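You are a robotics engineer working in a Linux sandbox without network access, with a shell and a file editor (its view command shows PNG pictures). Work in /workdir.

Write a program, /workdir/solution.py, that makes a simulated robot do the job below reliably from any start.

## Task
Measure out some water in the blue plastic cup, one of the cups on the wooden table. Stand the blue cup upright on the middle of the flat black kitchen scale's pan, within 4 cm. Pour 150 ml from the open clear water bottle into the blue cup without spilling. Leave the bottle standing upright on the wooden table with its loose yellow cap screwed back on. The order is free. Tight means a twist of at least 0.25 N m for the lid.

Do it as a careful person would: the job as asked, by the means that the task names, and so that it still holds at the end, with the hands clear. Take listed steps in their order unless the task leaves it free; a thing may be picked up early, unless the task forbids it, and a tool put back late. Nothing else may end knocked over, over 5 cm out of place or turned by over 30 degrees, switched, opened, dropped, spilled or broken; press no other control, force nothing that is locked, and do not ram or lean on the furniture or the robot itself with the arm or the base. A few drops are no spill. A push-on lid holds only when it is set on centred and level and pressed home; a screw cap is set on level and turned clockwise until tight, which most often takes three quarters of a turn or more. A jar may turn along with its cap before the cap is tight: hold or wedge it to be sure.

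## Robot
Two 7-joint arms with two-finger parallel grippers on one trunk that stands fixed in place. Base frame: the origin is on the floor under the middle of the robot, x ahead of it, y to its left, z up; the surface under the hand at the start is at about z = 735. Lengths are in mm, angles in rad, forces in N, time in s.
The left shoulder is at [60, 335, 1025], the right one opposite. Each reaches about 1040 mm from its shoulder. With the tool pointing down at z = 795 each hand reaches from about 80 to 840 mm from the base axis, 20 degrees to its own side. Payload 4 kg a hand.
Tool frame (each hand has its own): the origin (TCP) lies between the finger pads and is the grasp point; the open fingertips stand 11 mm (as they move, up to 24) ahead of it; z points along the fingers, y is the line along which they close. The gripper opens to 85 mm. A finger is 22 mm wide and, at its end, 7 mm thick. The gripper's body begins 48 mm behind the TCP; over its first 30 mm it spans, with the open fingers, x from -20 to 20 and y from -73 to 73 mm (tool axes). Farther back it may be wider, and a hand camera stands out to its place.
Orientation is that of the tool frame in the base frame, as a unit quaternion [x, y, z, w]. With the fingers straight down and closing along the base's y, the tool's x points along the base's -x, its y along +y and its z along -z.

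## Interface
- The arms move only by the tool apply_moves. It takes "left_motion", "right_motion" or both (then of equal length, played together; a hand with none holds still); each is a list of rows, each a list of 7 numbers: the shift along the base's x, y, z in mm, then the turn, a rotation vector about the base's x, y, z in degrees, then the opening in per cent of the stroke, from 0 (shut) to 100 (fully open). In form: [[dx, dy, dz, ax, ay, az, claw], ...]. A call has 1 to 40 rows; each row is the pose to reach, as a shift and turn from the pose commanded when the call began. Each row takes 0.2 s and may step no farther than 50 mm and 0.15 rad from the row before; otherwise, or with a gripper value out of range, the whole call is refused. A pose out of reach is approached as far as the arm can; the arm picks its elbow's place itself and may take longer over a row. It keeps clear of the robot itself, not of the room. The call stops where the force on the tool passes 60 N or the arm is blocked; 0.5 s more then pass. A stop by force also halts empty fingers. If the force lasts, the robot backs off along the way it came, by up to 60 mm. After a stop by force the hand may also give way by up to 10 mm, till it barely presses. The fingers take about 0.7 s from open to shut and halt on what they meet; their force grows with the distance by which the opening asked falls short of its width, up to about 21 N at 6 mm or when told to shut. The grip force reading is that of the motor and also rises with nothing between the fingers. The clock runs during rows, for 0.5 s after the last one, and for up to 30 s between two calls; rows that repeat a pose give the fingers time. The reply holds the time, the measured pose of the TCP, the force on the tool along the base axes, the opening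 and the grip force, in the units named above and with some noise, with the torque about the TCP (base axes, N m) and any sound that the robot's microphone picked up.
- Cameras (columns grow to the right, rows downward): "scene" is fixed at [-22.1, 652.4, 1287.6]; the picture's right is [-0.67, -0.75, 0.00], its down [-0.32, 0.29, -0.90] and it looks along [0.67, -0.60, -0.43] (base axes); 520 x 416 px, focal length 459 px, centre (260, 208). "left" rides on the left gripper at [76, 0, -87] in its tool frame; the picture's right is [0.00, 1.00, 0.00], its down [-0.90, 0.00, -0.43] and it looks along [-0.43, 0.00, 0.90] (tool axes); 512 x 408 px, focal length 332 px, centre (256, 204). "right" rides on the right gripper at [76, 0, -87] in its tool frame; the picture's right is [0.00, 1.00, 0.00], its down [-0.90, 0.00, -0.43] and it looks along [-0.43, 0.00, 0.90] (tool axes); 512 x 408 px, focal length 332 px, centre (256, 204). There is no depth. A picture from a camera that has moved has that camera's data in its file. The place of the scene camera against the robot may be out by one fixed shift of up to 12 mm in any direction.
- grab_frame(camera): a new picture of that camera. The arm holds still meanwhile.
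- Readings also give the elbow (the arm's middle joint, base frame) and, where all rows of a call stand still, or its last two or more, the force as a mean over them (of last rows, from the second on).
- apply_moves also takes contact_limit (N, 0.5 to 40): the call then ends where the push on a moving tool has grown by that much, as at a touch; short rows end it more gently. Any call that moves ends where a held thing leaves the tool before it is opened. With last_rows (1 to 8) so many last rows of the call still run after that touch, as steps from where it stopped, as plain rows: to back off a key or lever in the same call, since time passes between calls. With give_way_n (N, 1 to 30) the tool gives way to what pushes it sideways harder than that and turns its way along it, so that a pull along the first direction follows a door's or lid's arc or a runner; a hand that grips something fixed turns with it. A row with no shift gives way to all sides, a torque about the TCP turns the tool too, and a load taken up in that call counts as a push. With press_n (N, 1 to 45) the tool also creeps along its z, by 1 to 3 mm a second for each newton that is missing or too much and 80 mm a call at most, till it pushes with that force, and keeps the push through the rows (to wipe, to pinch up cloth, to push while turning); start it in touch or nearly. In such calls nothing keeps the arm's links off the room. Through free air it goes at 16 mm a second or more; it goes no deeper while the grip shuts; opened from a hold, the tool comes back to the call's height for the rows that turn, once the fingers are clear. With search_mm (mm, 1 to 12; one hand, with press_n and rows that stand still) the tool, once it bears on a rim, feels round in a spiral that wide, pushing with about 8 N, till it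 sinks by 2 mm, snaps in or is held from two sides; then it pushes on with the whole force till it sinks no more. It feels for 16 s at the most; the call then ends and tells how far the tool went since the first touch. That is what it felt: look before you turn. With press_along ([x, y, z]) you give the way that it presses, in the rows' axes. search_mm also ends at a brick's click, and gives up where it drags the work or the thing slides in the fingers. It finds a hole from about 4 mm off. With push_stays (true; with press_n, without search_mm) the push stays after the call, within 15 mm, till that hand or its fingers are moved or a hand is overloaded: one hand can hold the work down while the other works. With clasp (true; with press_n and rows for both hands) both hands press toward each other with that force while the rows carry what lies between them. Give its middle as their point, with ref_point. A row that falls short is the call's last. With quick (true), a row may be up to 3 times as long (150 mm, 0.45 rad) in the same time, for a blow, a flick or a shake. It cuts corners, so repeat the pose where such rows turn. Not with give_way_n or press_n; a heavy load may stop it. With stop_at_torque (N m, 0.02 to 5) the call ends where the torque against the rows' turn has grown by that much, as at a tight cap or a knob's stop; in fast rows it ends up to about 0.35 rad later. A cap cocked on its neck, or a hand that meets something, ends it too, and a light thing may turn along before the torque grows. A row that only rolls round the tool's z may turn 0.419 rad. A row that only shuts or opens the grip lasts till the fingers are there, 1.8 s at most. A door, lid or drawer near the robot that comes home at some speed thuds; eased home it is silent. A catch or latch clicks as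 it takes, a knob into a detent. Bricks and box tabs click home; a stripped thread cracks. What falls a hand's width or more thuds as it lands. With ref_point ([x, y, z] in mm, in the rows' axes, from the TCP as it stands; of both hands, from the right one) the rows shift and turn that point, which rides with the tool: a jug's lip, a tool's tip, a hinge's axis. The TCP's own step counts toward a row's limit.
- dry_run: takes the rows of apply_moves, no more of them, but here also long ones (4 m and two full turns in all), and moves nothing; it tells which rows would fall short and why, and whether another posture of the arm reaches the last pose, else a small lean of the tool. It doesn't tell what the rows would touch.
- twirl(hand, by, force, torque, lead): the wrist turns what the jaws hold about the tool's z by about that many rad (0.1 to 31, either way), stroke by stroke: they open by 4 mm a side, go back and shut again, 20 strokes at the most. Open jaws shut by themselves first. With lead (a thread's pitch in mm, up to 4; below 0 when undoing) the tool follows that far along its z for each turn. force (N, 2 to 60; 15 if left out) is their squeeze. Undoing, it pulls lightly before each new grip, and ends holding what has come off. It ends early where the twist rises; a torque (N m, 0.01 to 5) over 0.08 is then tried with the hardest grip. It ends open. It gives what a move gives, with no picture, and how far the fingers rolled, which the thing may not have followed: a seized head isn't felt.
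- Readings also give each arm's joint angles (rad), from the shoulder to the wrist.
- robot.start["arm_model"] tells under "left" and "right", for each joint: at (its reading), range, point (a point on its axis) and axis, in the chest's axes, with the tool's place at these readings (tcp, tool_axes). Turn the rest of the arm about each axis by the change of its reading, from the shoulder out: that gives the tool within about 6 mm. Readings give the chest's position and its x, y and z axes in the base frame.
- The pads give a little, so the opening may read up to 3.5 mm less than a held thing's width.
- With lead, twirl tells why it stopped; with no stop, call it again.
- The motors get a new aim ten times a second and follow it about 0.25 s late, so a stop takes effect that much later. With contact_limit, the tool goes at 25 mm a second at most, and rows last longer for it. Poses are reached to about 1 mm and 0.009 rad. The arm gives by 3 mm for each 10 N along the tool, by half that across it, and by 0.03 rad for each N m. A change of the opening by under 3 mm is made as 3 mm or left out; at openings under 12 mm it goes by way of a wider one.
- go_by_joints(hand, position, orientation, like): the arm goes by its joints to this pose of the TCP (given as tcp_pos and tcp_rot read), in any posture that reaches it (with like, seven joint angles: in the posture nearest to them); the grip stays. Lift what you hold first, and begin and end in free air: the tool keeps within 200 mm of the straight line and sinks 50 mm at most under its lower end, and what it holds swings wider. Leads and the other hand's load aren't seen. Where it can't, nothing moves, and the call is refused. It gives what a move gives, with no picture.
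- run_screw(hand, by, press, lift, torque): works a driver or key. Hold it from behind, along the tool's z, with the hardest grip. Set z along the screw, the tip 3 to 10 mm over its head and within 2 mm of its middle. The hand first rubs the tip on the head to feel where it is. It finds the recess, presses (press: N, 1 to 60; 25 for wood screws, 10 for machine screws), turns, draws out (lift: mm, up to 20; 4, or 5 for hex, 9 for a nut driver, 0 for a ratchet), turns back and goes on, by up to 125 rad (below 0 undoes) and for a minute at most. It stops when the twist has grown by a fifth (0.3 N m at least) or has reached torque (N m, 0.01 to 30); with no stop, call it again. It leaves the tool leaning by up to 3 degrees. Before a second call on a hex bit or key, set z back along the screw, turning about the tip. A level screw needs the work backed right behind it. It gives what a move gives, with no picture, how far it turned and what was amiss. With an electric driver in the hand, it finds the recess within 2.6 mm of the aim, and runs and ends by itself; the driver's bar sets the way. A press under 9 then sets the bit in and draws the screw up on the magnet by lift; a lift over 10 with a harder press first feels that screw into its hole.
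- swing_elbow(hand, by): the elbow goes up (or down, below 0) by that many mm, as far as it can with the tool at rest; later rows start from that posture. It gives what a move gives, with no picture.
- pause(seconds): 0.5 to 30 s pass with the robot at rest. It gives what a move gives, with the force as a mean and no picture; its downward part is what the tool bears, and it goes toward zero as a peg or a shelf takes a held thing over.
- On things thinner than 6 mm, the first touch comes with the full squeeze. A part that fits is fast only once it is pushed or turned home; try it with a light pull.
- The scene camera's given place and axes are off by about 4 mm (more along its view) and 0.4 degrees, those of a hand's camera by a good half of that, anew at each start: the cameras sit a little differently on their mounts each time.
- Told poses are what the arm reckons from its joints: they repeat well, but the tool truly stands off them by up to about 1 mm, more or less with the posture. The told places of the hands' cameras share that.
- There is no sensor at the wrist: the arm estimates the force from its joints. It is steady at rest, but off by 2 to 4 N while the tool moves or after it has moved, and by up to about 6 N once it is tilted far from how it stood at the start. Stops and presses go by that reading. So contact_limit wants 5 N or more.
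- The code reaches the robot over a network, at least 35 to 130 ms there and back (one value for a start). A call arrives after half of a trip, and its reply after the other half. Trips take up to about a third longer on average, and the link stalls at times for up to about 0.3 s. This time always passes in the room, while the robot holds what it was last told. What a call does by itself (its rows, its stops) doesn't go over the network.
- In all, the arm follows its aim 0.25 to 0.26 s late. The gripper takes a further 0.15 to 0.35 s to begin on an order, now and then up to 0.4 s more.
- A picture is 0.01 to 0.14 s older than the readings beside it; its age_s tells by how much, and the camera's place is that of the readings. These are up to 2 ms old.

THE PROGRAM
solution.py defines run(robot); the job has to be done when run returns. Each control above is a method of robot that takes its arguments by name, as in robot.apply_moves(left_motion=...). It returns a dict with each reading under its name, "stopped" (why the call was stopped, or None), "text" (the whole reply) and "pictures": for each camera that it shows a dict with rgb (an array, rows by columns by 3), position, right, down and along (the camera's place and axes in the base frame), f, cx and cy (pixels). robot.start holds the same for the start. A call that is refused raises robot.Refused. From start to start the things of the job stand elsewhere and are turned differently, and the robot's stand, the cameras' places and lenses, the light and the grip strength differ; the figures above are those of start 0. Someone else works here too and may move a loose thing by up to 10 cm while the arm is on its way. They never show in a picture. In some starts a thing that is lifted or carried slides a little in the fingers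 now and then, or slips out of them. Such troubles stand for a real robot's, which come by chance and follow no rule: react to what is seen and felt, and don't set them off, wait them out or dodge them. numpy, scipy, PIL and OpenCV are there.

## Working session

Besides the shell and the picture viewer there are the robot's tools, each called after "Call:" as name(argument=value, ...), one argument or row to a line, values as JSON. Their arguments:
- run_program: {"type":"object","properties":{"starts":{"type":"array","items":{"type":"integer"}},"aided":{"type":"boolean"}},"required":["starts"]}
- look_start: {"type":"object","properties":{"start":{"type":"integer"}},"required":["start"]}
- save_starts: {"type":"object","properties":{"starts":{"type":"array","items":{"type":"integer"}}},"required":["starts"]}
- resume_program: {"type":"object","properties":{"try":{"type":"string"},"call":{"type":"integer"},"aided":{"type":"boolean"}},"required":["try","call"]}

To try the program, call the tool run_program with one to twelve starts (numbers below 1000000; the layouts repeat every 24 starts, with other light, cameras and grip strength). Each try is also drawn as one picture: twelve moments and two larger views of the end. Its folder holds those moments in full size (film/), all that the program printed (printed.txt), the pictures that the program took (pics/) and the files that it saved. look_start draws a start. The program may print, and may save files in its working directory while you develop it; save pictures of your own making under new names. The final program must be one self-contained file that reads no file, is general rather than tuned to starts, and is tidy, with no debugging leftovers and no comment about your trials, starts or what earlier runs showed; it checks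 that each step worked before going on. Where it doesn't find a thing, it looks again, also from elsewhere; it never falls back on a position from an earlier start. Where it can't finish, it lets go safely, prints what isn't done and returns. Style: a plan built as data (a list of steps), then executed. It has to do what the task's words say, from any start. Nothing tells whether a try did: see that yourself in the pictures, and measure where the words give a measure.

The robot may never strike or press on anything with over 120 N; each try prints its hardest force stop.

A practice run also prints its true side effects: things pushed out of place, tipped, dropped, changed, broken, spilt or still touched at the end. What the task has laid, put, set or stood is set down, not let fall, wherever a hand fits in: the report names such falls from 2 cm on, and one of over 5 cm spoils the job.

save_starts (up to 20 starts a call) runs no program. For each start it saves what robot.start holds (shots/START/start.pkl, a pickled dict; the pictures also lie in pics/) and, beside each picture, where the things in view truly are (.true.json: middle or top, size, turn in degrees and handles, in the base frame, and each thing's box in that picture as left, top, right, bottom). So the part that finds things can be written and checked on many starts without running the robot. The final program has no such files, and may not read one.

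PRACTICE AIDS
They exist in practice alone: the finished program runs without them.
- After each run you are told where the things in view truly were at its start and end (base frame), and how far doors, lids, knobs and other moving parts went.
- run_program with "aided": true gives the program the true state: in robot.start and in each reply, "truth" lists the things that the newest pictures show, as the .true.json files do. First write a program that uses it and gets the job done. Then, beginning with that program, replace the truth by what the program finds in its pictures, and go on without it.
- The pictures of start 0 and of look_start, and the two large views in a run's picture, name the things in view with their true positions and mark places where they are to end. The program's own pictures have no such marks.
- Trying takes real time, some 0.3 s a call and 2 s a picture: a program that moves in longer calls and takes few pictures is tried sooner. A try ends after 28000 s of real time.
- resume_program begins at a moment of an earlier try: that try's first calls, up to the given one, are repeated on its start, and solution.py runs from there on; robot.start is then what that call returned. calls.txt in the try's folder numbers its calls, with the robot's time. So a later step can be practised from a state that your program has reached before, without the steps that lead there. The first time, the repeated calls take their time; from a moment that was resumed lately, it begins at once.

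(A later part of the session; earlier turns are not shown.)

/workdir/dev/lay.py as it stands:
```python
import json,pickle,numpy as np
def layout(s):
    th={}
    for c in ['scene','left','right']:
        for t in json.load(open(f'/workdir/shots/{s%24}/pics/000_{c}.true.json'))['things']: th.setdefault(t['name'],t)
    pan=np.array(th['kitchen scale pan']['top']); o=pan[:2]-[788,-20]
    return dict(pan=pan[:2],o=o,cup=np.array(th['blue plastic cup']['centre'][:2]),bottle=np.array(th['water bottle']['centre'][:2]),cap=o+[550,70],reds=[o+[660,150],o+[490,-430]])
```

Call:
run_program(
  starts=[104,105,106,107,108,109,110,111],
)

```text
start 104: the program ran to its end; ended at 265 s after 254 calls; force stops 0; side effects: none; picture: runs/033_start104/film.png
truly, at the start (base frame, mm): blue plastic cup middle [828.0, 160.0, 795.0], turned 91.0 degrees; kitchen scale pan top [788.0, -70.0, 753.0], turned -90.0 degrees; water bottle middle [435.0, -89.0, 841.0], turned 28.0 degrees; wooden table extension top [714.0, -210.0, 735.0], turned -90.0 degrees; round file middle [434.0, -264.0, 747.0], turned -78.0 degrees; emergency stop button middle [575.0, 538.0, 1090.0], slid to 0.0 (shut 0.0, open 8.0); angle bracket middle [450.0, 60.0, 750.0], turned -65.0 degrees; cup marked SPARE middle [660.0, 100.0, 795.0], turned -90.0 degrees; cup marked SCREWS middle [490.0, -480.0, 795.0], turned -90.0 degrees; sponge middle [670.0, -230.0, 751.0]; lid middle [550.0, 20.0, 741.0], turned -90.0 degrees
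truly, at the end (base frame, mm): blue plastic cup middle [793.0, -73.0, 813.0], turned 64.0 degrees; kitchen scale pan top [788.0, -70.0, 753.0], turned -90.0 degrees; water bottle middle [485.0, -116.0, 841.0], turned 25.0 degrees; wooden table extension top [714.0, -210.0, 735.0], turned -90.0 degrees; lid middle [485.0, -116.0, 945.0], turned 16.0 degrees; cup marked SPARE middle [660.0, 100.0, 795.0], turned -90.0 degrees; cup marked SCREWS middle [490.0, -480.0, 795.0], turned -90.0 degrees; kitchen scale tare button middle [684.0, -125.0, 754.0], slid to -0.0 (shut 0.0, open 2.0); kitchen scale middle [770.0, -70.0, 744.0], turned -90.0 degrees; round file middle [434.0, -264.0, 747.0], turned -78.0 degrees; circuit board middle [660.0, -400.0, 741.0], turned -90.0 degrees; sponge middle [670.0, -230.0, 751.0]; angle bracket middle [450.0, 60.0, 750.0], turned -65.0 degrees
truly, parts that move: emergency stop button slides from 0 (shut) to 8 (open) mm: 0 at the start, 0 to 0 on the way, 0 at the end; kitchen scale tare button slides from 0 (shut) to 2 (open) mm: -0 at the start, -0 to -0 on the way, -0 at the end; temperature dial turns from 0 (shut) to 270 (open) degrees: 0 at the start, 0 to 0 on the way, 0 at the end
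The cap is on the bottle and the cup holds 149 g of water.

start 105: the program ran to its end; ended at 267 s after 258 calls; force stops 0; side effects: none; picture: runs/033_start105/film.png
truly, at the start (base frame, mm): blue plastic cup middle [809.0, 119.0, 795.0], turned -94.0 degrees; kitchen scale pan top [738.0, -70.0, 753.0], turned -90.0 degrees; water bottle middle [361.0, -69.0, 841.0], turned -115.0 degrees; wooden table extension top [664.0, -210.0, 735.0], turned -90.0 degrees; enable button middle [455.0, 524.0, 853.0], slid to -0.0 (shut 0.0, open 4.0); round file middle [384.0, -264.0, 747.0], turned -78.0 degrees; solder spool middle [348.0, 613.0, 750.0], turned -90.0 degrees; cabinet mains switch middle [460.0, 523.0, 762.0], turned to 10.0 degrees (shut -10.0, open 10.0); drive cabinet middle [657.0, 513.0, 905.0], turned -73.0 degrees; sponge middle [620.0, -230.0, 751.0]; kitchen scale tare button middle [634.0, -125.0, 754.0], slid to -0.0 (shut 0.0, open 2.0); lid middle [500.0, 20.0, 741.0], turned -90.0 degrees
truly, at the end (base frame, mm): blue plastic cup middle [744.0, -64.0, 813.0], turned -119.0 degrees; kitchen scale pan top [738.0, -70.0, 753.0], turned -90.0 degrees; water bottle middle [480.0, -125.0, 841.0], turned -143.0 degrees; wooden table extension top [664.0, -210.0, 735.0], turned -90.0 degrees; lid middle [480.0, -125.0, 945.0], turned 17.0 degrees; cup marked SPARE middle [610.0, 100.0, 795.0], turned -90.0 degrees; cup marked SCREWS middle [440.0, -480.0, 795.0], turned -90.0 degrees; kitchen scale tare button middle [634.0, -125.0, 754.0], slid to -0.0 (shut 0.0, open 2.0); kitchen scale middle [720.0, -70.0, 744.0], turned -90.0 degrees; circuit board middle [610.0, -400.0, 741.0], turned -90.0 degrees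; sponge middle [620.0, -230.0, 751.0]; round file middle [384.0, -264.0, 747.0], turned -78.0 degrees; soldering iron middle [753.0, -360.0, 784.0], turned -90.0 degrees; angle bracket middle [400.0, 60.0, 750.0], turned -65.0 degrees
truly, parts that move: enable button slides from 0 (shut) to 4 (open) mm: -0 at the start, -0 to -0 on the way, -0 at the end; cabinet mains switch turns from -10 (shut) to 10 (open) degrees: 10 at the start, 10 to 10 on the way, 10 at the end; kitchen scale tare button slides from 0 (shut) to 2 (open) mm: -0 at the start, -0 to -0 on the way, -0 at the end; station power switch turns from -10 (shut) to 10 (open) degrees: -10 at the start, -10 to -10 on the way, -10 at the end; temperature dial turns from 0 (shut) to 270 (open) degrees: 0 at the start, 0 to 0 on the way, 0 at the end
The cap is on the bottle and the cup holds 147 g of water.

start 106: the program ran to its end; ended at 258 s after 240 calls; force stops 0; side effects: none; picture: runs/033_start106/film.png
truly, at the start (base frame, mm): blue plastic cup middle [894.0, 174.0, 795.0], turned -170.0 degrees; kitchen scale pan top [788.0, -70.0, 753.0], turned -90.0 degrees; water bottle middle [554.0, -148.0, 841.0], turned -45.0 degrees; wooden table extension top [714.0, -210.0, 735.0], turned -90.0 degrees; round file middle [434.0, -264.0, 747.0], turned -78.0 degrees; emergency stop button middle [575.0, 538.0, 1090.0], slid to 0.0 (shut 0.0, open 8.0); cup marked SCREWS middle [490.0, -480.0, 795.0], turned -90.0 degrees; angle bracket middle [450.0, 60.0, 750.0], turned -65.0 degrees; cup marked SPARE middle [660.0, 100.0, 795.0], turned -90.0 degrees; sponge middle [670.0, -230.0, 751.0]
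truly, at the end (base frame, mm): blue plastic cup middle [791.0, -69.0, 813.0], turned 160.0 degrees; kitchen scale pan top [788.0, -70.0, 753.0], turned -90.0 degrees; water bottle middle [485.0, -120.0, 841.0], turned -31.0 degrees; wooden table extension top [714.0, -210.0, 735.0], turned -90.0 degrees; lid middle [485.0, -120.0, 945.0], turned 15.0 degrees; cup marked SPARE middle [660.0, 100.0, 795.0], turned -90.0 degrees; cup marked SCREWS middle [490.0, -480.0, 795.0], turned -90.0 degrees; kitchen scale tare button middle [684.0, -125.0, 754.0], slid to -0.0 (shut 0.0, open 2.0); kitchen scale middle [770.0, -70.0, 744.0], turned -90.0 degrees; round file middle [434.0, -264.0, 747.0], turned -78.0 degrees; circuit board middle [660.0, -400.0, 741.0], turned -90.0 degrees; sponge middle [670.0, -230.0, 751.0]; angle bracket middle [450.0, 60.0, 750.0], turned -65.0 degrees
truly, parts that move: emergency stop button slides from 0 (shut) to 8 (open) mm: 0 at the start, 0 to 0 on the way, 0 at the end; kitchen scale tare button slides from 0 (shut) to 2 (open) mm: -0 at the start, -0 to -0 on the way, -0 at the end; temperature dial turns from 0 (shut) to 270 (open) degrees: 0 at the start, 0 to 0 on the way, 0 at the end; station power switch turns from -10 (shut) to 10 (open) degrees: -10 at the start, -10 to -10 on the way, -10 at the end
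The cap is on the bottle and the cup holds 148 g of water.

start 107: the program ran to its end; ended at 276 s after 251 calls; force stops 0; side effects: none; picture: runs/033_start107/film.png
truly, at the start (base frame, mm): blue plastic cup middle [786.0, 209.0, 795.0], turned -8.0 degrees; kitchen scale pan top [738.0, -70.0, 753.0], turned -90.0 degrees; water bottle middle [553.0, -59.0, 841.0], turned 111.0 degrees; wooden table extension top [664.0, -210.0, 735.0], turned -90.0 degrees; emergency stop button middle [525.0, 538.0, 1090.0], slid to 0.0 (shut 0.0, open 8.0); enable button middle [455.0, 524.0, 853.0], slid to -0.0 (shut 0.0, open 4.0); solder spool middle [348.0, 613.0, 750.0], turned -90.0 degrees; round file middle [384.0, -264.0, 747.0], turned -78.0 degrees; cabinet mains switch middle [460.0, 523.0, 762.0], turned to 10.0 degrees (shut -10.0, open 10.0); drive cabinet middle [657.0, 513.0, 905.0], turned -73.0 degrees; sponge middle [620.0, -230.0, 751.0]; kitchen scale tare button middle [634.0, -125.0, 754.0], slid to -0.0 (shut 0.0, open 2.0); taped plastic cup middle [566.0, 694.0, 795.0], turned -90.0 degrees; lid middle [500.0, 20.0, 741.0], turned -90.0 degrees
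truly, at the end (base frame, mm): blue plastic cup middle [744.0, -69.0, 813.0], turned -45.0 degrees; kitchen scale pan top [738.0, -70.0, 753.0], turned -90.0 degrees; water bottle middle [476.0, -128.0, 841.0], turned 116.0 degrees; wooden table extension top [664.0, -210.0, 735.0], turned -90.0 degrees; lid middle [476.0, -128.0, 945.0], turned 17.0 degrees; cup marked SPARE middle [610.0, 100.0, 795.0], turned -90.0 degrees; cup marked SCREWS middle [440.0, -480.0, 795.0], turned -90.0 degrees; kitchen scale tare button middle [634.0, -125.0, 754.0], slid to -0.0 (shut 0.0, open 2.0); kitchen scale middle [720.0, -70.0, 744.0], turned -90.0 degrees; circuit board middle [610.0, -400.0, 741.0], turned -90.0 degrees; sponge middle [620.0, -230.0, 751.0]; round file middle [384.0, -264.0, 747.0], turned -78.0 degrees; soldering iron middle [753.0, -360.0, 784.0], turned -90.0 degrees
truly, parts that move: emergency stop button slides from 0 (shut) to 8 (open) mm: 0 at the start, 0 to 0 on the way, 0 at the end; enable button slides from 0 (shut) to 4 (open) mm: -0 at the start, -0 to -0 on the way, -0 at the end; cabinet mains switch turns from -10 (shut) to 10 (open) degrees: 10 at the start, 10 to 10 on the way, 10 at the end; kitchen scale tare button slides from 0 (shut) to 2 (open) mm: -0 at the start, -0 to -0 on the way, -0 at the end; temperature dial turns from 0 (shut) to 270 (open) degrees: 0 at the start, 0 to 0 on the way, 0 at the end; station power switch turns from -10 (shut) to 10 (open) degrees: -10 at the start, -10 to -10 on the way, -10 at the end
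The cap is on the bottle and the cup holds 149 g of water.

start 108: the program ran to its end; ended at 280 s after 240 calls; force stops 0; side effects: none; picture: runs/033_start108/film.png
truly, at the start (base frame, mm): blue plastic cup middle [975.0, 256.0, 795.0], turned 169.0 degrees; kitchen scale pan top [838.0, 30.0, 753.0], turned -90.0 degrees; water bottle middle [602.0, -104.0, 841.0], turned 116.0 degrees; wooden table extension top [764.0, -110.0, 735.0], turned -90.0 degrees; angle bracket middle [500.0, 160.0, 750.0], turned -65.0 degrees; round file middle [484.0, -164.0, 747.0], turned -78.0 degrees; lid middle [600.0, 120.0, 741.0], turned -90.0 degrees; cup marked SPARE middle [710.0, 200.0, 795.0], turned -90.0 degrees; cup marked SCREWS middle [540.0, -380.0, 795.0], turned -90.0 degrees
truly, at the end (base frame, mm): blue plastic cup middle [843.0, 35.0, 813.0], turned 147.0 degrees; kitchen scale pan top [838.0, 30.0, 753.0], turned -90.0 degrees; water bottle middle [568.0, -25.0, 841.0], turned 121.0 degrees; wooden table extension top [764.0, -110.0, 735.0], turned -90.0 degrees; cup marked SCREWS middle [540.0, -380.0, 795.0], turned -90.0 degrees; cup marked SPARE middle [710.0, 200.0, 795.0], turned -90.0 degrees; kitchen scale tare button middle [734.0, -25.0, 754.0], slid to -0.0 (shut 0.0, open 2.0); kitchen scale middle [820.0, 30.0, 744.0], turned -90.0 degrees; sponge middle [720.0, -130.0, 751.0]; circuit board middle [710.0, -300.0, 741.0], turned -90.0 degrees; round file middle [484.0, -164.0, 747.0], turned -78.0 degrees; angle bracket middle [500.0, 160.0, 750.0], turned -65.0 degrees
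truly, parts that move: kitchen scale tare button slides from 0 (shut) to 2 (open) mm: -0 at the start, -0 to -0 on the way, -0 at the end; station power switch turns from -10 (shut) to 10 (open) degrees: -10 at the start, -10 to -10 on the way, -10 at the end; temperature dial turns from 0 (shut) to 270 (open) degrees: 0 at the start, 0 to 0 on the way, 0 at the end
The cap is on the bottle and the cup holds 149 g of water.

start 109: the program ran to its end; ended at 279 s after 249 calls; force stops 0; side effects: none; picture: runs/033_start109/film.png
truly, at the start (base frame, mm): blue plastic cup middle [874.0, 256.0, 795.0], turned 30.0 degrees; kitchen scale pan top [788.0, -20.0, 753.0], turned -90.0 degrees; water bottle middle [522.0, -92.0, 841.0], turned -4.0 degrees; wooden table extension top [714.0, -160.0, 735.0], turned -90.0 degrees; angle bracket middle [450.0, 110.0, 750.0], turned -65.0 degrees; round file middle [434.0, -214.0, 747.0], turned -78.0 degrees; cup marked SPARE middle [660.0, 150.0, 795.0], turned -90.0 degrees; lid middle [550.0, 70.0, 741.0], turned -90.0 degrees
truly, at the end (base frame, mm): blue plastic cup middle [792.0, -17.0, 813.0], turned -3.0 degrees; water bottle middle [524.0, -81.0, 841.0], turned -4.0 degrees; wooden table extension top [714.0, -160.0, 735.0], turned -90.0 degrees; lid middle [524.0, -81.0, 945.0], turned 135.0 degrees; cup marked SCREWS middle [490.0, -430.0, 795.0], turned -90.0 degrees; cup marked SPARE middle [660.0, 150.0, 795.0], turned -90.0 degrees; kitchen scale tare button middle [684.0, -75.0, 754.0], slid to -0.0 (shut 0.0, open 2.0); kitchen scale middle [770.0, -20.0, 744.0], turned -90.0 degrees; circuit board middle [660.0, -350.0, 741.0], turned -90.0 degrees; round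 file middle [434.0, -214.0, 747.0], turned -78.0 degrees; sponge middle [670.0, -180.0, 751.0]; angle bracket middle [450.0, 110.0, 750.0], turned -65.0 degrees
truly, parts that move: kitchen scale tare button slides from 0 (shut) to 2 (open) mm: -0 at the start, -0 to -0 on the way, -0 at the end; station power switch turns from -10 (shut) to 10 (open) degrees: -10 at the start, -10 to -10 on the way, -10 at the end; temperature dial turns from 0 (shut) to 270 (open) degrees: 0 at the start, 0 to 0 on the way, 0 at the end
The cap is on the bottle and the cup holds 150 g of water.

start 110: the program ran to its end; ended at 291 s after 248 calls; force stops 0; side effects: none; picture: runs/033_start110/film.png
truly, at the start (base frame, mm): blue plastic cup middle [953.0, 147.0, 795.0], turned 87.0 degrees; kitchen scale pan top [788.0, -20.0, 753.0], turned -90.0 degrees; water bottle middle [432.0, -1.0, 841.0], turned -175.0 degrees; wooden table extension top [714.0, -160.0, 735.0], turned -90.0 degrees; emergency stop button middle [575.0, 588.0, 1090.0], slid to 0.0 (shut 0.0, open 8.0); round file middle [434.0, -214.0, 747.0], turned -78.0 degrees; angle bracket middle [450.0, 110.0, 750.0], turned -65.0 degrees
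truly, at the end (base frame, mm): blue plastic cup middle [787.0, -23.0, 813.0], turned 60.0 degrees; kitchen scale pan top [788.0, -20.0, 753.0], turned -90.0 degrees; water bottle middle [525.0, -77.0, 841.0], turned 173.0 degrees; wooden table extension top [714.0, -160.0, 735.0], turned -90.0 degrees; lid middle [525.0, -77.0, 945.0], turned 138.0 degrees; cup marked SCREWS middle [490.0, -430.0, 795.0], turned -90.0 degrees; cup marked SPARE middle [660.0, 150.0, 795.0], turned -90.0 degrees; kitchen scale tare button middle [684.0, -75.0, 754.0], slid to -0.0 (shut 0.0, open 2.0); kitchen scale middle [770.0, -20.0, 744.0], turned -90.0 degrees; circuit board middle [660.0, -350.0, 741.0], turned -90.0 degrees; round file middle [434.0, -214.0, 747.0], turned -78.0 degrees; sponge middle [670.0, -180.0, 751.0]; angle bracket middle [450.0, 110.0, 750.0], turned -65.0 degrees
truly, parts that move: emergency stop button slides from 0 (shut) to 8 (open) mm: 0 at the start, 0 to 0 on the way, 0 at the end; kitchen scale tare button slides from 0 (shut) to 2 (open) mm: -0 at the start, -0 to -0 on the way, -0 at the end; temperature dial turns from 0 (shut) to 270 (open) degrees: 0 at the start, 0 to 0 on the way, 0 at the end; station power switch turns from -10 (shut) to 10 (open) degrees: -10 at the start, -10 to -10 on the way, -10 at the end
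The cap is on the bottle and the cup holds 149 g of water.

start 111: the program ran to its end; ended at 266 s after 240 calls; force stops 0; side effects: none; picture: runs/033_start111/film.png
truly, at the start (base frame, mm): blue plastic cup middle [871.0, 164.0, 795.0], turned -74.0 degrees; kitchen scale pan top [788.0, -20.0, 753.0], turned -90.0 degrees; water bottle middle [597.0, -38.0, 841.0], turned -165.0 degrees; wooden table extension top [714.0, -160.0, 735.0], turned -90.0 degrees; round file middle [434.0, -214.0, 747.0], turned -78.0 degrees; cup marked SCREWS middle [490.0, -430.0, 795.0], turned -90.0 degrees; angle bracket middle [450.0, 110.0, 750.0], turned -65.0 degrees; sponge middle [670.0, -180.0, 751.0]
truly, at the end (base frame, mm): blue plastic cup middle [787.0, -23.0, 813.0], turned -100.0 degrees; water bottle middle [526.0, -78.0, 841.0], turned -153.0 degrees; wooden table extension top [714.0, -160.0, 735.0], turned -90.0 degrees; lid middle [526.0, -78.0, 945.0], turned 137.0 degrees; cup marked SCREWS middle [490.0, -430.0, 795.0], turned -90.0 degrees; cup marked SPARE middle [660.0, 150.0, 795.0], turned -90.0 degrees; kitchen scale tare button middle [684.0, -75.0, 754.0], slid to -0.0 (shut 0.0, open 2.0); kitchen scale middle [770.0, -20.0, 744.0], turned -90.0 degrees; circuit board middle [660.0, -350.0, 741.0], turned -90.0 degrees; round file middle [434.0, -214.0, 747.0], turned -78.0 degrees; sponge middle [670.0, -180.0, 751.0]; angle bracket middle [450.0, 110.0, 750.0], turned -65.0 degrees
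truly, parts that move: kitchen scale tare button slides from 0 (shut) to 2 (open) mm: -0 at the start, -0 to -0 on the way, -0 at the end; temperature dial turns from 0 (shut) to 270 (open) degrees: 0 at the start, 0 to 0 on the way, 0 at the end; station power switch turns from -10 (shut) to 10 (open) degrees: -10 at the start, -10 to -10 on the way, -10 at the end
The cap is on the bottle and the cup holds 146 g of water.
```

View /workdir/runs/033_start108/film.png

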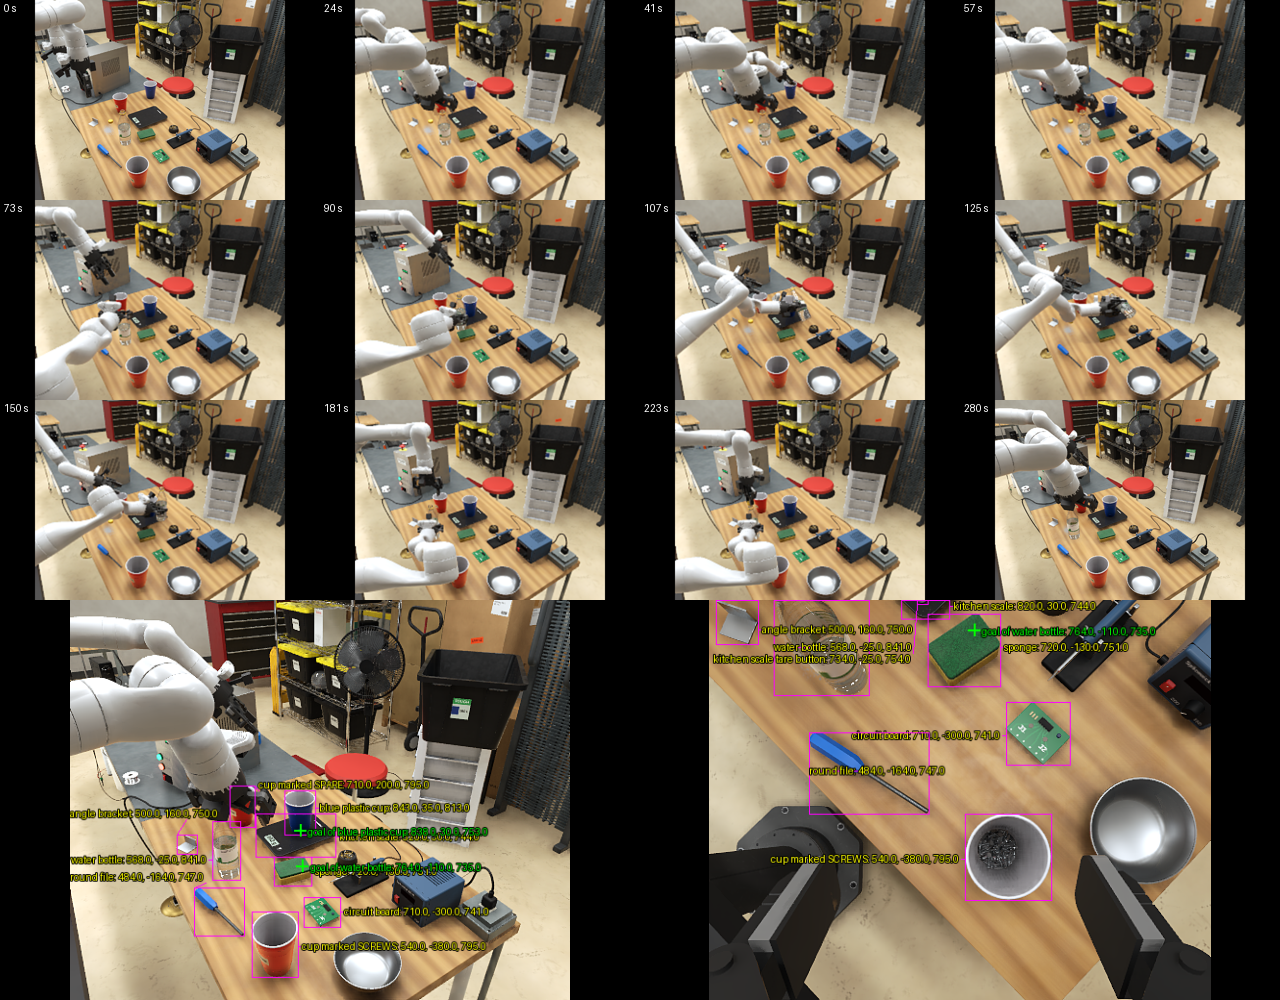

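```bash
cd /workdir/runs/033_start108; ls; ls pics | tail -12; grep -n -i "twirl" calls.txt | cut -c1-300
```

```text
calls.txt
film
film.png
pics
printed.txt
solution.py
247_left.json
247_left.png
264_left.json
264_left.png
266_left.json
266_left.png
268_left.json
268_left.png
269_left.json
269_left.png
271_left.json
271_left.png
224:224 255.2 s twirl
```

```bash
cd /workdir/runs/033_start108; python3 -c "
from PIL import Image
a=Image.open('pics/264_left.png');b=Image.open('pics/269_left.png')
m=Image.new('RGB',(a.width+b.width,a.height));m.paste(a,(0,0));m.paste(b,(a.width,0));m.save('/workdir/dev/g.png')"
```

```text
(no output)
```

View /workdir/dev/g.png

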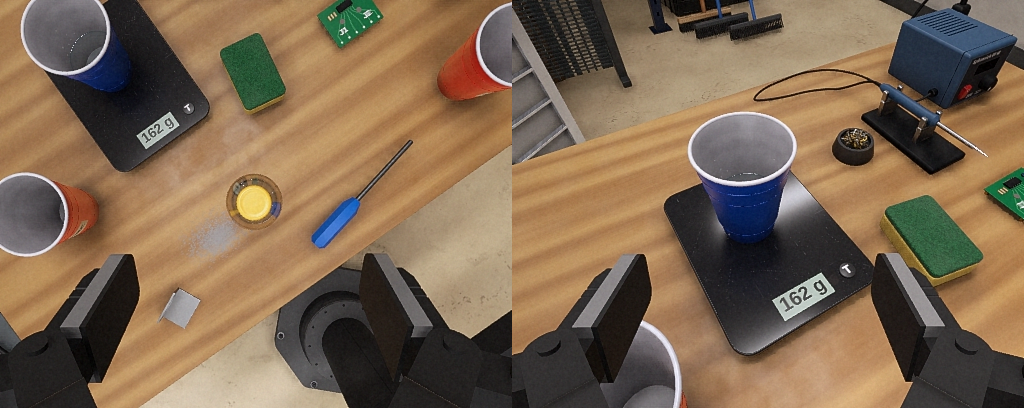

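```bash
cd /workdir/runs/033_start108; ls pics/*left.png | head -8; python3 -c "
from PIL import Image
import glob
f=sorted(glob.glob('pics/*left.png'))
ims=[Image.open(x) for x in (f[1],f[2],f[3],'pics/264_left.png')]
m=Image.new('RGB',(1024,816))
for i,a in enumerate(ims): m.paste(a,(512*(i%2),408*(i//2)))
m.save('/workdir/dev/g.png')"
```

```text
pics/000_left.png
pics/007_left.png
pics/012_left.png
pics/014_left.png
pics/021_left.png
pics/024_left.png
pics/027_left.png
pics/029_left.png
```

View /workdir/dev/g.png

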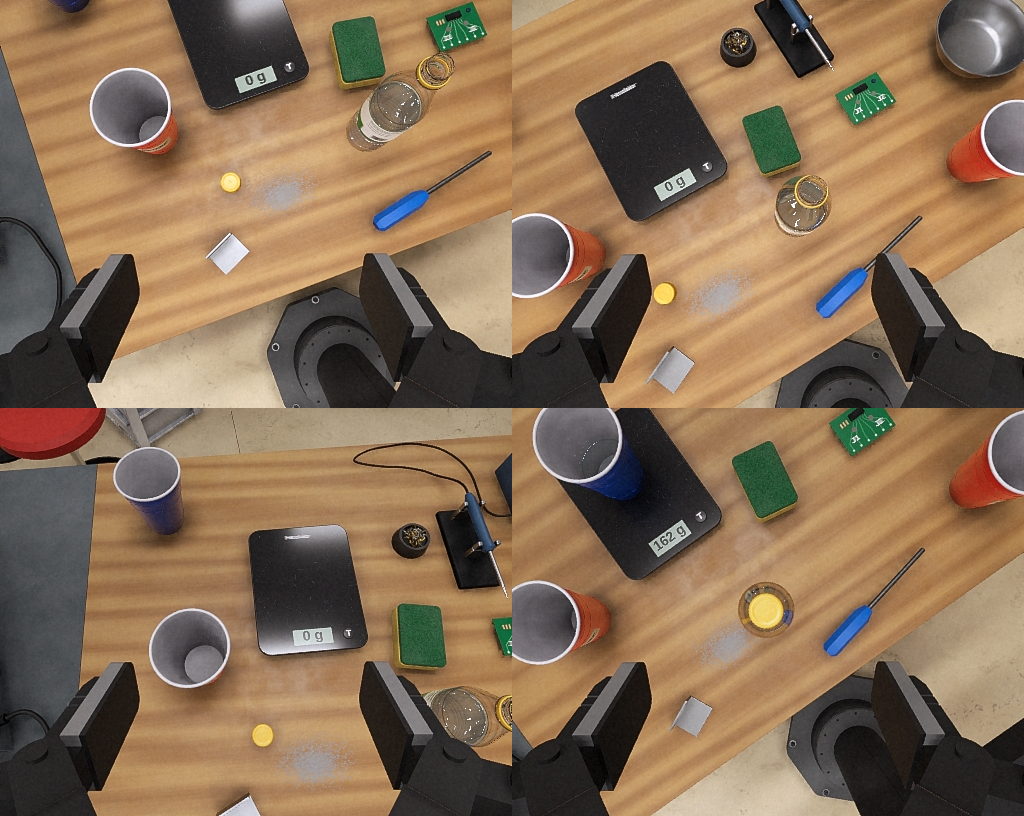

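```bash
cd /workdir/runs; n=0; for d in 0{08..33}_start*; do [ -f $d/printed.txt ] && grep -q "The cap is on\|Not done" $d/printed.txt && n=$((n+1)); done; echo whole tries $n; grep -H "^Could not\|^Not done" 0*/printed.txt | cut -c1-210
```

```text
whole tries 86
010_start1/printed.txt:Could not pick up the cap: the thing was lost from sight on the way in
010_start1/printed.txt:Could not pick up the cap: the thing was lost from sight on the way in
011_start2/printed.txt:Could not find the things: not all the things of the job are to be seen
011_start2/printed.txt:Could not find the things: not all the things of the job are to be seen
011_start2/printed.txt:Could not find the things: not all the things of the job are to be seen
011_start2/printed.txt:Could not find the things: not all the things of the job are to be seen
011_start2/printed.txt:Not done: find the things; pick up the blue cup; stand the cup on the scale; weigh the empty cup; pick up the bottle; pour the water; stand the bottle on the ta
011_start20/printed.txt:Could not find the things: not all the things of the job are to be seen
011_start20/printed.txt:Could not find the things: not all the things of the job are to be seen
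011_start20/printed.txt:Could not find the things: not all the things of the job are to be seen
011_start20/printed.txt:Could not find the things: not all the things of the job are to be seen
011_start20/printed.txt:Not done: find the things; pick up the blue cup; stand the cup on the scale; weigh the empty cup; pick up the bottle; pour the water; stand the bottle on the ta
011_start7/printed.txt:Could not pick up the blue cup: the thing was lost from sight on the way in
014_start27/printed.txt:Could not pick up the blue cup: the thing was lost from sight on the way in
014_start27/printed.txt:Could not pick up the blue cup: the thing was lost from sight on the way in
014_start27/printed.txt:Could not pick up the blue cup: the thing was lost from sight on the way in
014_start27/printed.txt:Could not pick up the blue cup: the thing was lost from sight on the way in
014_start27/printed.txt:Not done: pick up the blue cup; stand the cup on the scale; weigh the empty cup; pick up the bottle; pour the water; stand the bottle on the table; pick up the 
014_start37/printed.txt:Could not pick up the blue cup: the thing was lost from sight on the way in
014_start38/printed.txt:Could not pick up the cap: stopped in row 10 (left hand): the held thing left the tool; the commanded pose is now the measured one
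014_start38/printed.txt:Could not pick up the cap: the thing was lost from sight on the way in
014_start38/printed.txt:Could not pick up the cap: the thing was lost from sight on the way in
014_start38/printed.txt:Could not pick up the cap: the thing was lost from sight on the way in
014_start38/printed.txt:Not done: pick up the cap; set the cap on the bottle; screw the cap tight; take the hands away; check the result
014_start39/printed.txt:Could not pick up the blue cup: the thing was lost from sight on the way in
015_start38/printed.txt:Could not pick up the cap: it was lost from sight on the way in
015_start38/printed.txt:Could not pick up the cap: it was lost from sight on the way in
015_start38/printed.txt:Could not pick up the cap: it was lost from sight on the way in
015_start38/printed.txt:Could not pick up the cap: it was lost from sight on the way in
015_start38/printed.txt:Could not pick up the cap: it was lost from sight on the way in
015_start38/printed.txt:Could not pick up the cap: it was lost from sight on the way in
015_start38/printed.txt:Not done: pick up the cap; set the cap on the bottle; screw the cap tight; take the hands away; check the result
016_start38/printed.txt:Could not pick up the cap: stopped in row 10 (left hand): the held thing left the tool; the commanded pose is now the measured one
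016_start38/printed.txt:Could not pick up the cap: it lay in a tight corner and had to be shifted first
017_start41/printed.txt:Could not pick up the cap: it lay upside down and had to be turned over first
017_start41/printed.txt:Could not pick up the cap: it lay upside down and had to be turned over first
018_start27/printed.txt:Could not sight the bottle's neck: the left hand fell short of its aim
018_start27/printed.txt:Could not sight the bottle's neck: the left hand fell short of its aim
018_start27/printed.txt:Could not sight the bottle's neck: the left hand fell short of its aim
018_start27/printed.txt:Could not sight the bottle's neck: the left hand fell short of its aim
018_start27/printed.txt:Could not sight the bottle's neck: the left hand fell short of its aim
018_start27/printed.txt:Could not sight the bottle's neck: the left hand fell short of its aim
018_start27/printed.txt:Could not sight the bottle's neck: the left hand fell short of its aim
018_start27/printed.txt:Could not sight the bottle's neck: the left hand fell short of its aim
018_start27/printed.txt:Not done: sight the bottle's neck; pick up the cap; set the cap on the bottle; screw the cap tight; take the hands away; check the result
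018_start52/printed.txt:Could not pick up the cap: stopped in row 6 (left hand): the held thing left the tool; the commanded pose is now the measured one
019_start55/printed.txt:Could not weigh the empty cup: the blue cup stands too far from the middle of the pan
023_start59/printed.txt:Could not set the cap on the bottle: forced drop
023_start59/printed.txt:Could not pick up the cap: the left hand fell short of its aim
023_start59/printed.txt:Could not pick up the cap: it lay in a tight corner and had to be shifted first
023_start59/printed.txt:Could not screw the cap tight: forced undo
024_start65/printed.txt:Could not find the things: not all the things of the job are to be seen
024_start65/printed.txt:Could not find the things: not all the things of the job are to be seen
024_start67/printed.txt:Could not pick up the cap: stopped in row 6 (left hand): the held thing left the tool; the commanded pose is now the measured one
024_start79/printed.txt:Could not stand the cup on the scale: stopped in row 8 (left hand): the held thing left the tool; the commanded pose is now the measured one
025_start72/printed.txt:Could not stand the cup on the scale: stopped in row 10 (left hand): the held thing left the tool; the commanded pose is now the measured one
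025_start72/printed.txt:Could not pour the water: the bottle has left the fingers
025_start72/printed.txt:Could not pick up the bottle: go_by_joints was refused: it found no way there; nothing moved
025_start72/printed.txt:Could not pick up the bottle: go_by_joints was refused: it found no way there; nothing moved
025_start72/printed.txt:Could not pick up the bottle: go_by_joints was refused: it found no way there; nothing moved
025_start72/printed.txt:Could not pick up the bottle: go_by_joints was refused: it found no way there; nothing moved
025_start72/printed.txt:Could not pick up the bottle: go_by_joints was refused: it found no way there; nothing moved
025_start72/printed.txt:Could not pick up the bottle: go_by_joints was refused: it found no way there; nothing moved
025_start72/printed.txt:Could not pick up the bottle: go_by_joints was refused: it found no way there; nothing moved
025_start72/printed.txt:Could not pick up the bottle: go_by_joints was refused: it found no way there; nothing moved
025_start72/printed.txt:Not done: pick up the bottle; pour the water; stand the bottle on the table; sight the bottle's neck; pick up the cap; set the cap on the bottle; screw the cap 
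025_start74/printed.txt:Could not pick up the cap: stopped in row 14 (left hand): the held thing left the tool; the commanded pose is now the measured one
025_start74/printed.txt:Could not pick up the cap: it was lost from sight on the way in
025_start74/printed.txt:Could not pick up the cap: it was lost from sight on the way in
025_start74/printed.txt:Could not pick up the cap: it was lost from sight on the way in
025_start74/printed.txt:Could not pick up the cap: it was lost from sight on the way in
025_start74/printed.txt:Could not pick up the cap: it was lost from sight on the way in
025_start74/printed.txt:Could not pick up the cap: it was lost from sight on the way in
025_start74/printed.txt:Could not pick up the cap: it was lost from sight on the way in
025_start74/printed.txt:Not done: pick up the cap; set the cap on the bottle; screw the cap tight; take the hands away; check the result
025_start75/printed.txt:Could not pick up the blue cup: it was lost from sight on the way in
025_start81/printed.txt:Could not pick up the blue cup: it was lost from sight on the way in
027_start72/printed.txt:Could not pick up the cap: stopped in row 6 (left hand): the held thing left the tool; the commanded pose is now the measured one
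028_start72/printed.txt:Could not pour the water: the bottle has slid down in the fingers
028_start72/printed.txt:Could not pour the water: the bottle has slid down in the fingers
028_start72/printed.txt:Could not pour the water: the bottle has slid down in the fingers
028_start72/printed.txt:Could not pour the water: the bottle has slid down in the fingers
028_start72/printed.txt:Could not pour the water: the bottle has slid down in the fingers
028_start72/printed.txt:Could not pour the water: the bottle has slid down in the fingers
028_start72/printed.txt:Could not pour the water: the bottle has slid down in the fingers
028_start72/printed.txt:Could not pour the water: the bottle has slid down in the fingers
028_start72/printed.txt:Not done: pour the water; stand the bottle on the table; sight the bottle's neck; pick up the cap; set the cap on the bottle; screw the cap tight; take the hand
030_start74/printed.txt:Could not pick up the cap: it stood on its edge and had to be tipped over first
030_start74/printed.txt:Could not pick up the cap: it lay in a tight corner and had to be shifted first
030_start74/printed.txt:Could not pick up the cap: it lay upside down and had to be turned over first
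031_start84/printed.txt:Could not pick up the cap: stopped in row 7 (left hand): the held thing left the tool; the commanded pose is now the measured one
```

```bash
cd /workdir/dev; cat x2.py; cat ed.py; cat t18.py; sed -n 1,60p log.py; cat tv.py | head -40
```

```text
def preset(job,s):
    L=LAY
    job.cup=np.array(L['pan'],float); job.other_cups=[np.array(x,float) for x in L['reds']]; job.panel=Panel(job.cup-[104,0],0.0,165,0.96)
    job.bottle=np.array(L['bottle'],float); job.cap=np.array(L['cap'],float); job.poured=150; job.empty_grams=13
    job.bare=np.array(L['bare'],bool); job.right.opening=0; job.right.rest=job.right.pose; job.left.opening=0
_Job=Job
def Job(robot):
    job=_Job(robot); preset(job,0); return job
FIRST=[s.action for s in PLAN].index(sight_neck)
def sub(f,a,b,n=1):
    s=open(f).read(); assert s.count(a)>=1,(f,a); assert n!=1 or s.count(a)==1,(f,a,s.count(a)); open(f,'w').write(s.replace(a,b))
def block(f,start,end,new):
    s=open(f).read(); i=s.index(start); j=s.index(end,i) if end else len(s); open(f,'w').write(s[:i]+new+s[j:])
from tv import *
for r in (0,1,2,19):
    f=sorted(glob.glob(f'/workdir/runs/032_start{r}/v*.pkl'))[-1]; v=vload(f); t=v.truth['blue plastic cup']
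    print(t['centre'],t['yaw'],find_fallen_cup(v,np.array(t['centre'][:2])+[20,-60],150))


# ---------------- development logging
import pickle as _pickle, time as _time
_run = run
_print = print
_log = open('log.txt', 'w')
def print(*a):
    _print(*a, file=_log, flush=True)
    if isinstance(a[0], str) and a[0].startswith(('Could', 'Not done', 'The cap')): _print(a[0][:160])
np.set_printoptions(precision=1, suppress=True, linewidth=200)
class _Proxy:
    NAMES = ('blue plastic cup', 'water bottle', 'lid', 'kitchen scale pan')
    def __init__(s, robot):
        s.r = robot; s.start = robot.start; s.Refused = robot.Refused; s.n = 0; s.last = robot.start; s.seen = {}
    def __getattr__(s, name):
        def f(**k):
            s.n += 1
            try: o = getattr(s.r, name)(**k)
            except s.r.Refused as e:
                print(s.n, name, 'REFUSED', e); raise
            if name == 'grab_frame':
                p = o['pictures'][k['camera']]
                _pickle.dump(dict(p, truth=o.get('truth'), last={a: b for a, b in s.last.items() if a not in ('pictures', 'truth', 'arm_model')}), open(f'v{s.n:03d}.pkl', 'wb'))
                msg = ''
                for t in o.get('truth') or []:
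                    if t['name'] in s.NAMES:
                        v = (t.get('centre', t.get('top')), t.get('tilt'))
                        if s.seen.get(t['name']) != v: s.seen[t['name']] = v; msg += f" [{t['name'][:5]} {v[0]} {v[1]}]"
                print(s.n, 'look', k['camera'], msg)
                return {a: b for a, b in o.items() if a != 'truth'}
            if name == 'dry_run':
                print(s.n, 'dry', o['text'][:200]); return o
            s.last = o
            h = k.get('hand') or ('left' if 'left_motion' in k else 'right' if 'right_motion' in k else None)
            extra = {a: b for a, b in k.items() if a not in ('left_motion', 'right_motion', 'hand', 'like', 'position', 'orientation')}
            more = {a: b for a, b in o.items() if not a.startswith(('left', 'right', 'chest', 'stopped', 'head')) and a not in ('t', 'text', 'stopped', 'pictures', 'truth')}
            if h:
                print(s.n, name[:5], h[0].upper(), len(k.get(h + '_motion', [])), extra or '', 't', o['t'], o[h + '_tcp_pos'], 'gap', o[h + '_finger_gap'], 'F', o[h + '_force'], 'q', np.round(o[h + '_joint angles'], 1), 'e', np.round(o[h + '_elbow']).astype(int), (o['stopped'] or '')[:90], more or '')
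            return {a: b for a, b in o.items() if a != 'truth'}
        return f
def run(robot):
    t = _time.process_time()
    _run(_Proxy(robot))
    print('cpu', round(_time.process_time() - t, 1))
import sys,time,pickle,glob
sys.path.insert(0,'/workdir/dev')
exec(''.join(open(f'/workdir/dev/{f}.py').read() for f in ('p1_base','p2_font','p2_see')))
from lay import layout
np.set_printoptions(precision=1,suppress=True,linewidth=200)
def view_of(d,h): return View(d['pictures'][h],np.array(d[h+'_tcp_pos']),Rotation.from_quat(d[h+'_tcp_rot']),d[h+'_finger_gap'])
def vload(f,h=None):
    p=pickle.load(open(f,'rb')); l=p['last']
    h=h or min(('left','right'),key=lambda h:np.linalg.norm(np.array(l[h+'_tcp_pos'])-p['position']))
    v=View(p,np.array(l[h+'_tcp_pos']),Rotation.from_quat(l[h+'_tcp_rot']),l[h+'_finger_gap']); v.truth={t['name']:t for t in p.get('truth') or []}; return v
if __name__=='__main__':
  for s in range(24):
    L=layout(s); d=pickle.load(open(f'/workdir/shots/{s}/start.pkl','rb'))
    for h in ('right','left'):
        if d[h+'_tcp_pos'][1]>400: continue
        v=view_of(d,h); t=time.time(); c=np.array([700,-80.])
        cups=find_cups(v,c,480); n=find_neck(v,c,480); k=find_cap(v,c,480); p=find_panel(v,c,480)
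        e=lambda a,b: '-' if a is None else str(a-b)
        print(s,h[0],'cups',[(round(min(apart(x.xy,y) for y in L['reds']+[L['cup']])),round(x.blueness,2),'B' if apart(x.xy,L['cup'])<20 else '') for x in cups],'neck',e(n,L['bottle']),'cap',e(k,L['cap']),'pan',p and (str(pan_middle(p)-L['pan']),round(p.heading),p.grams,round(p.match,2)),round(time.time()-t,1))
```

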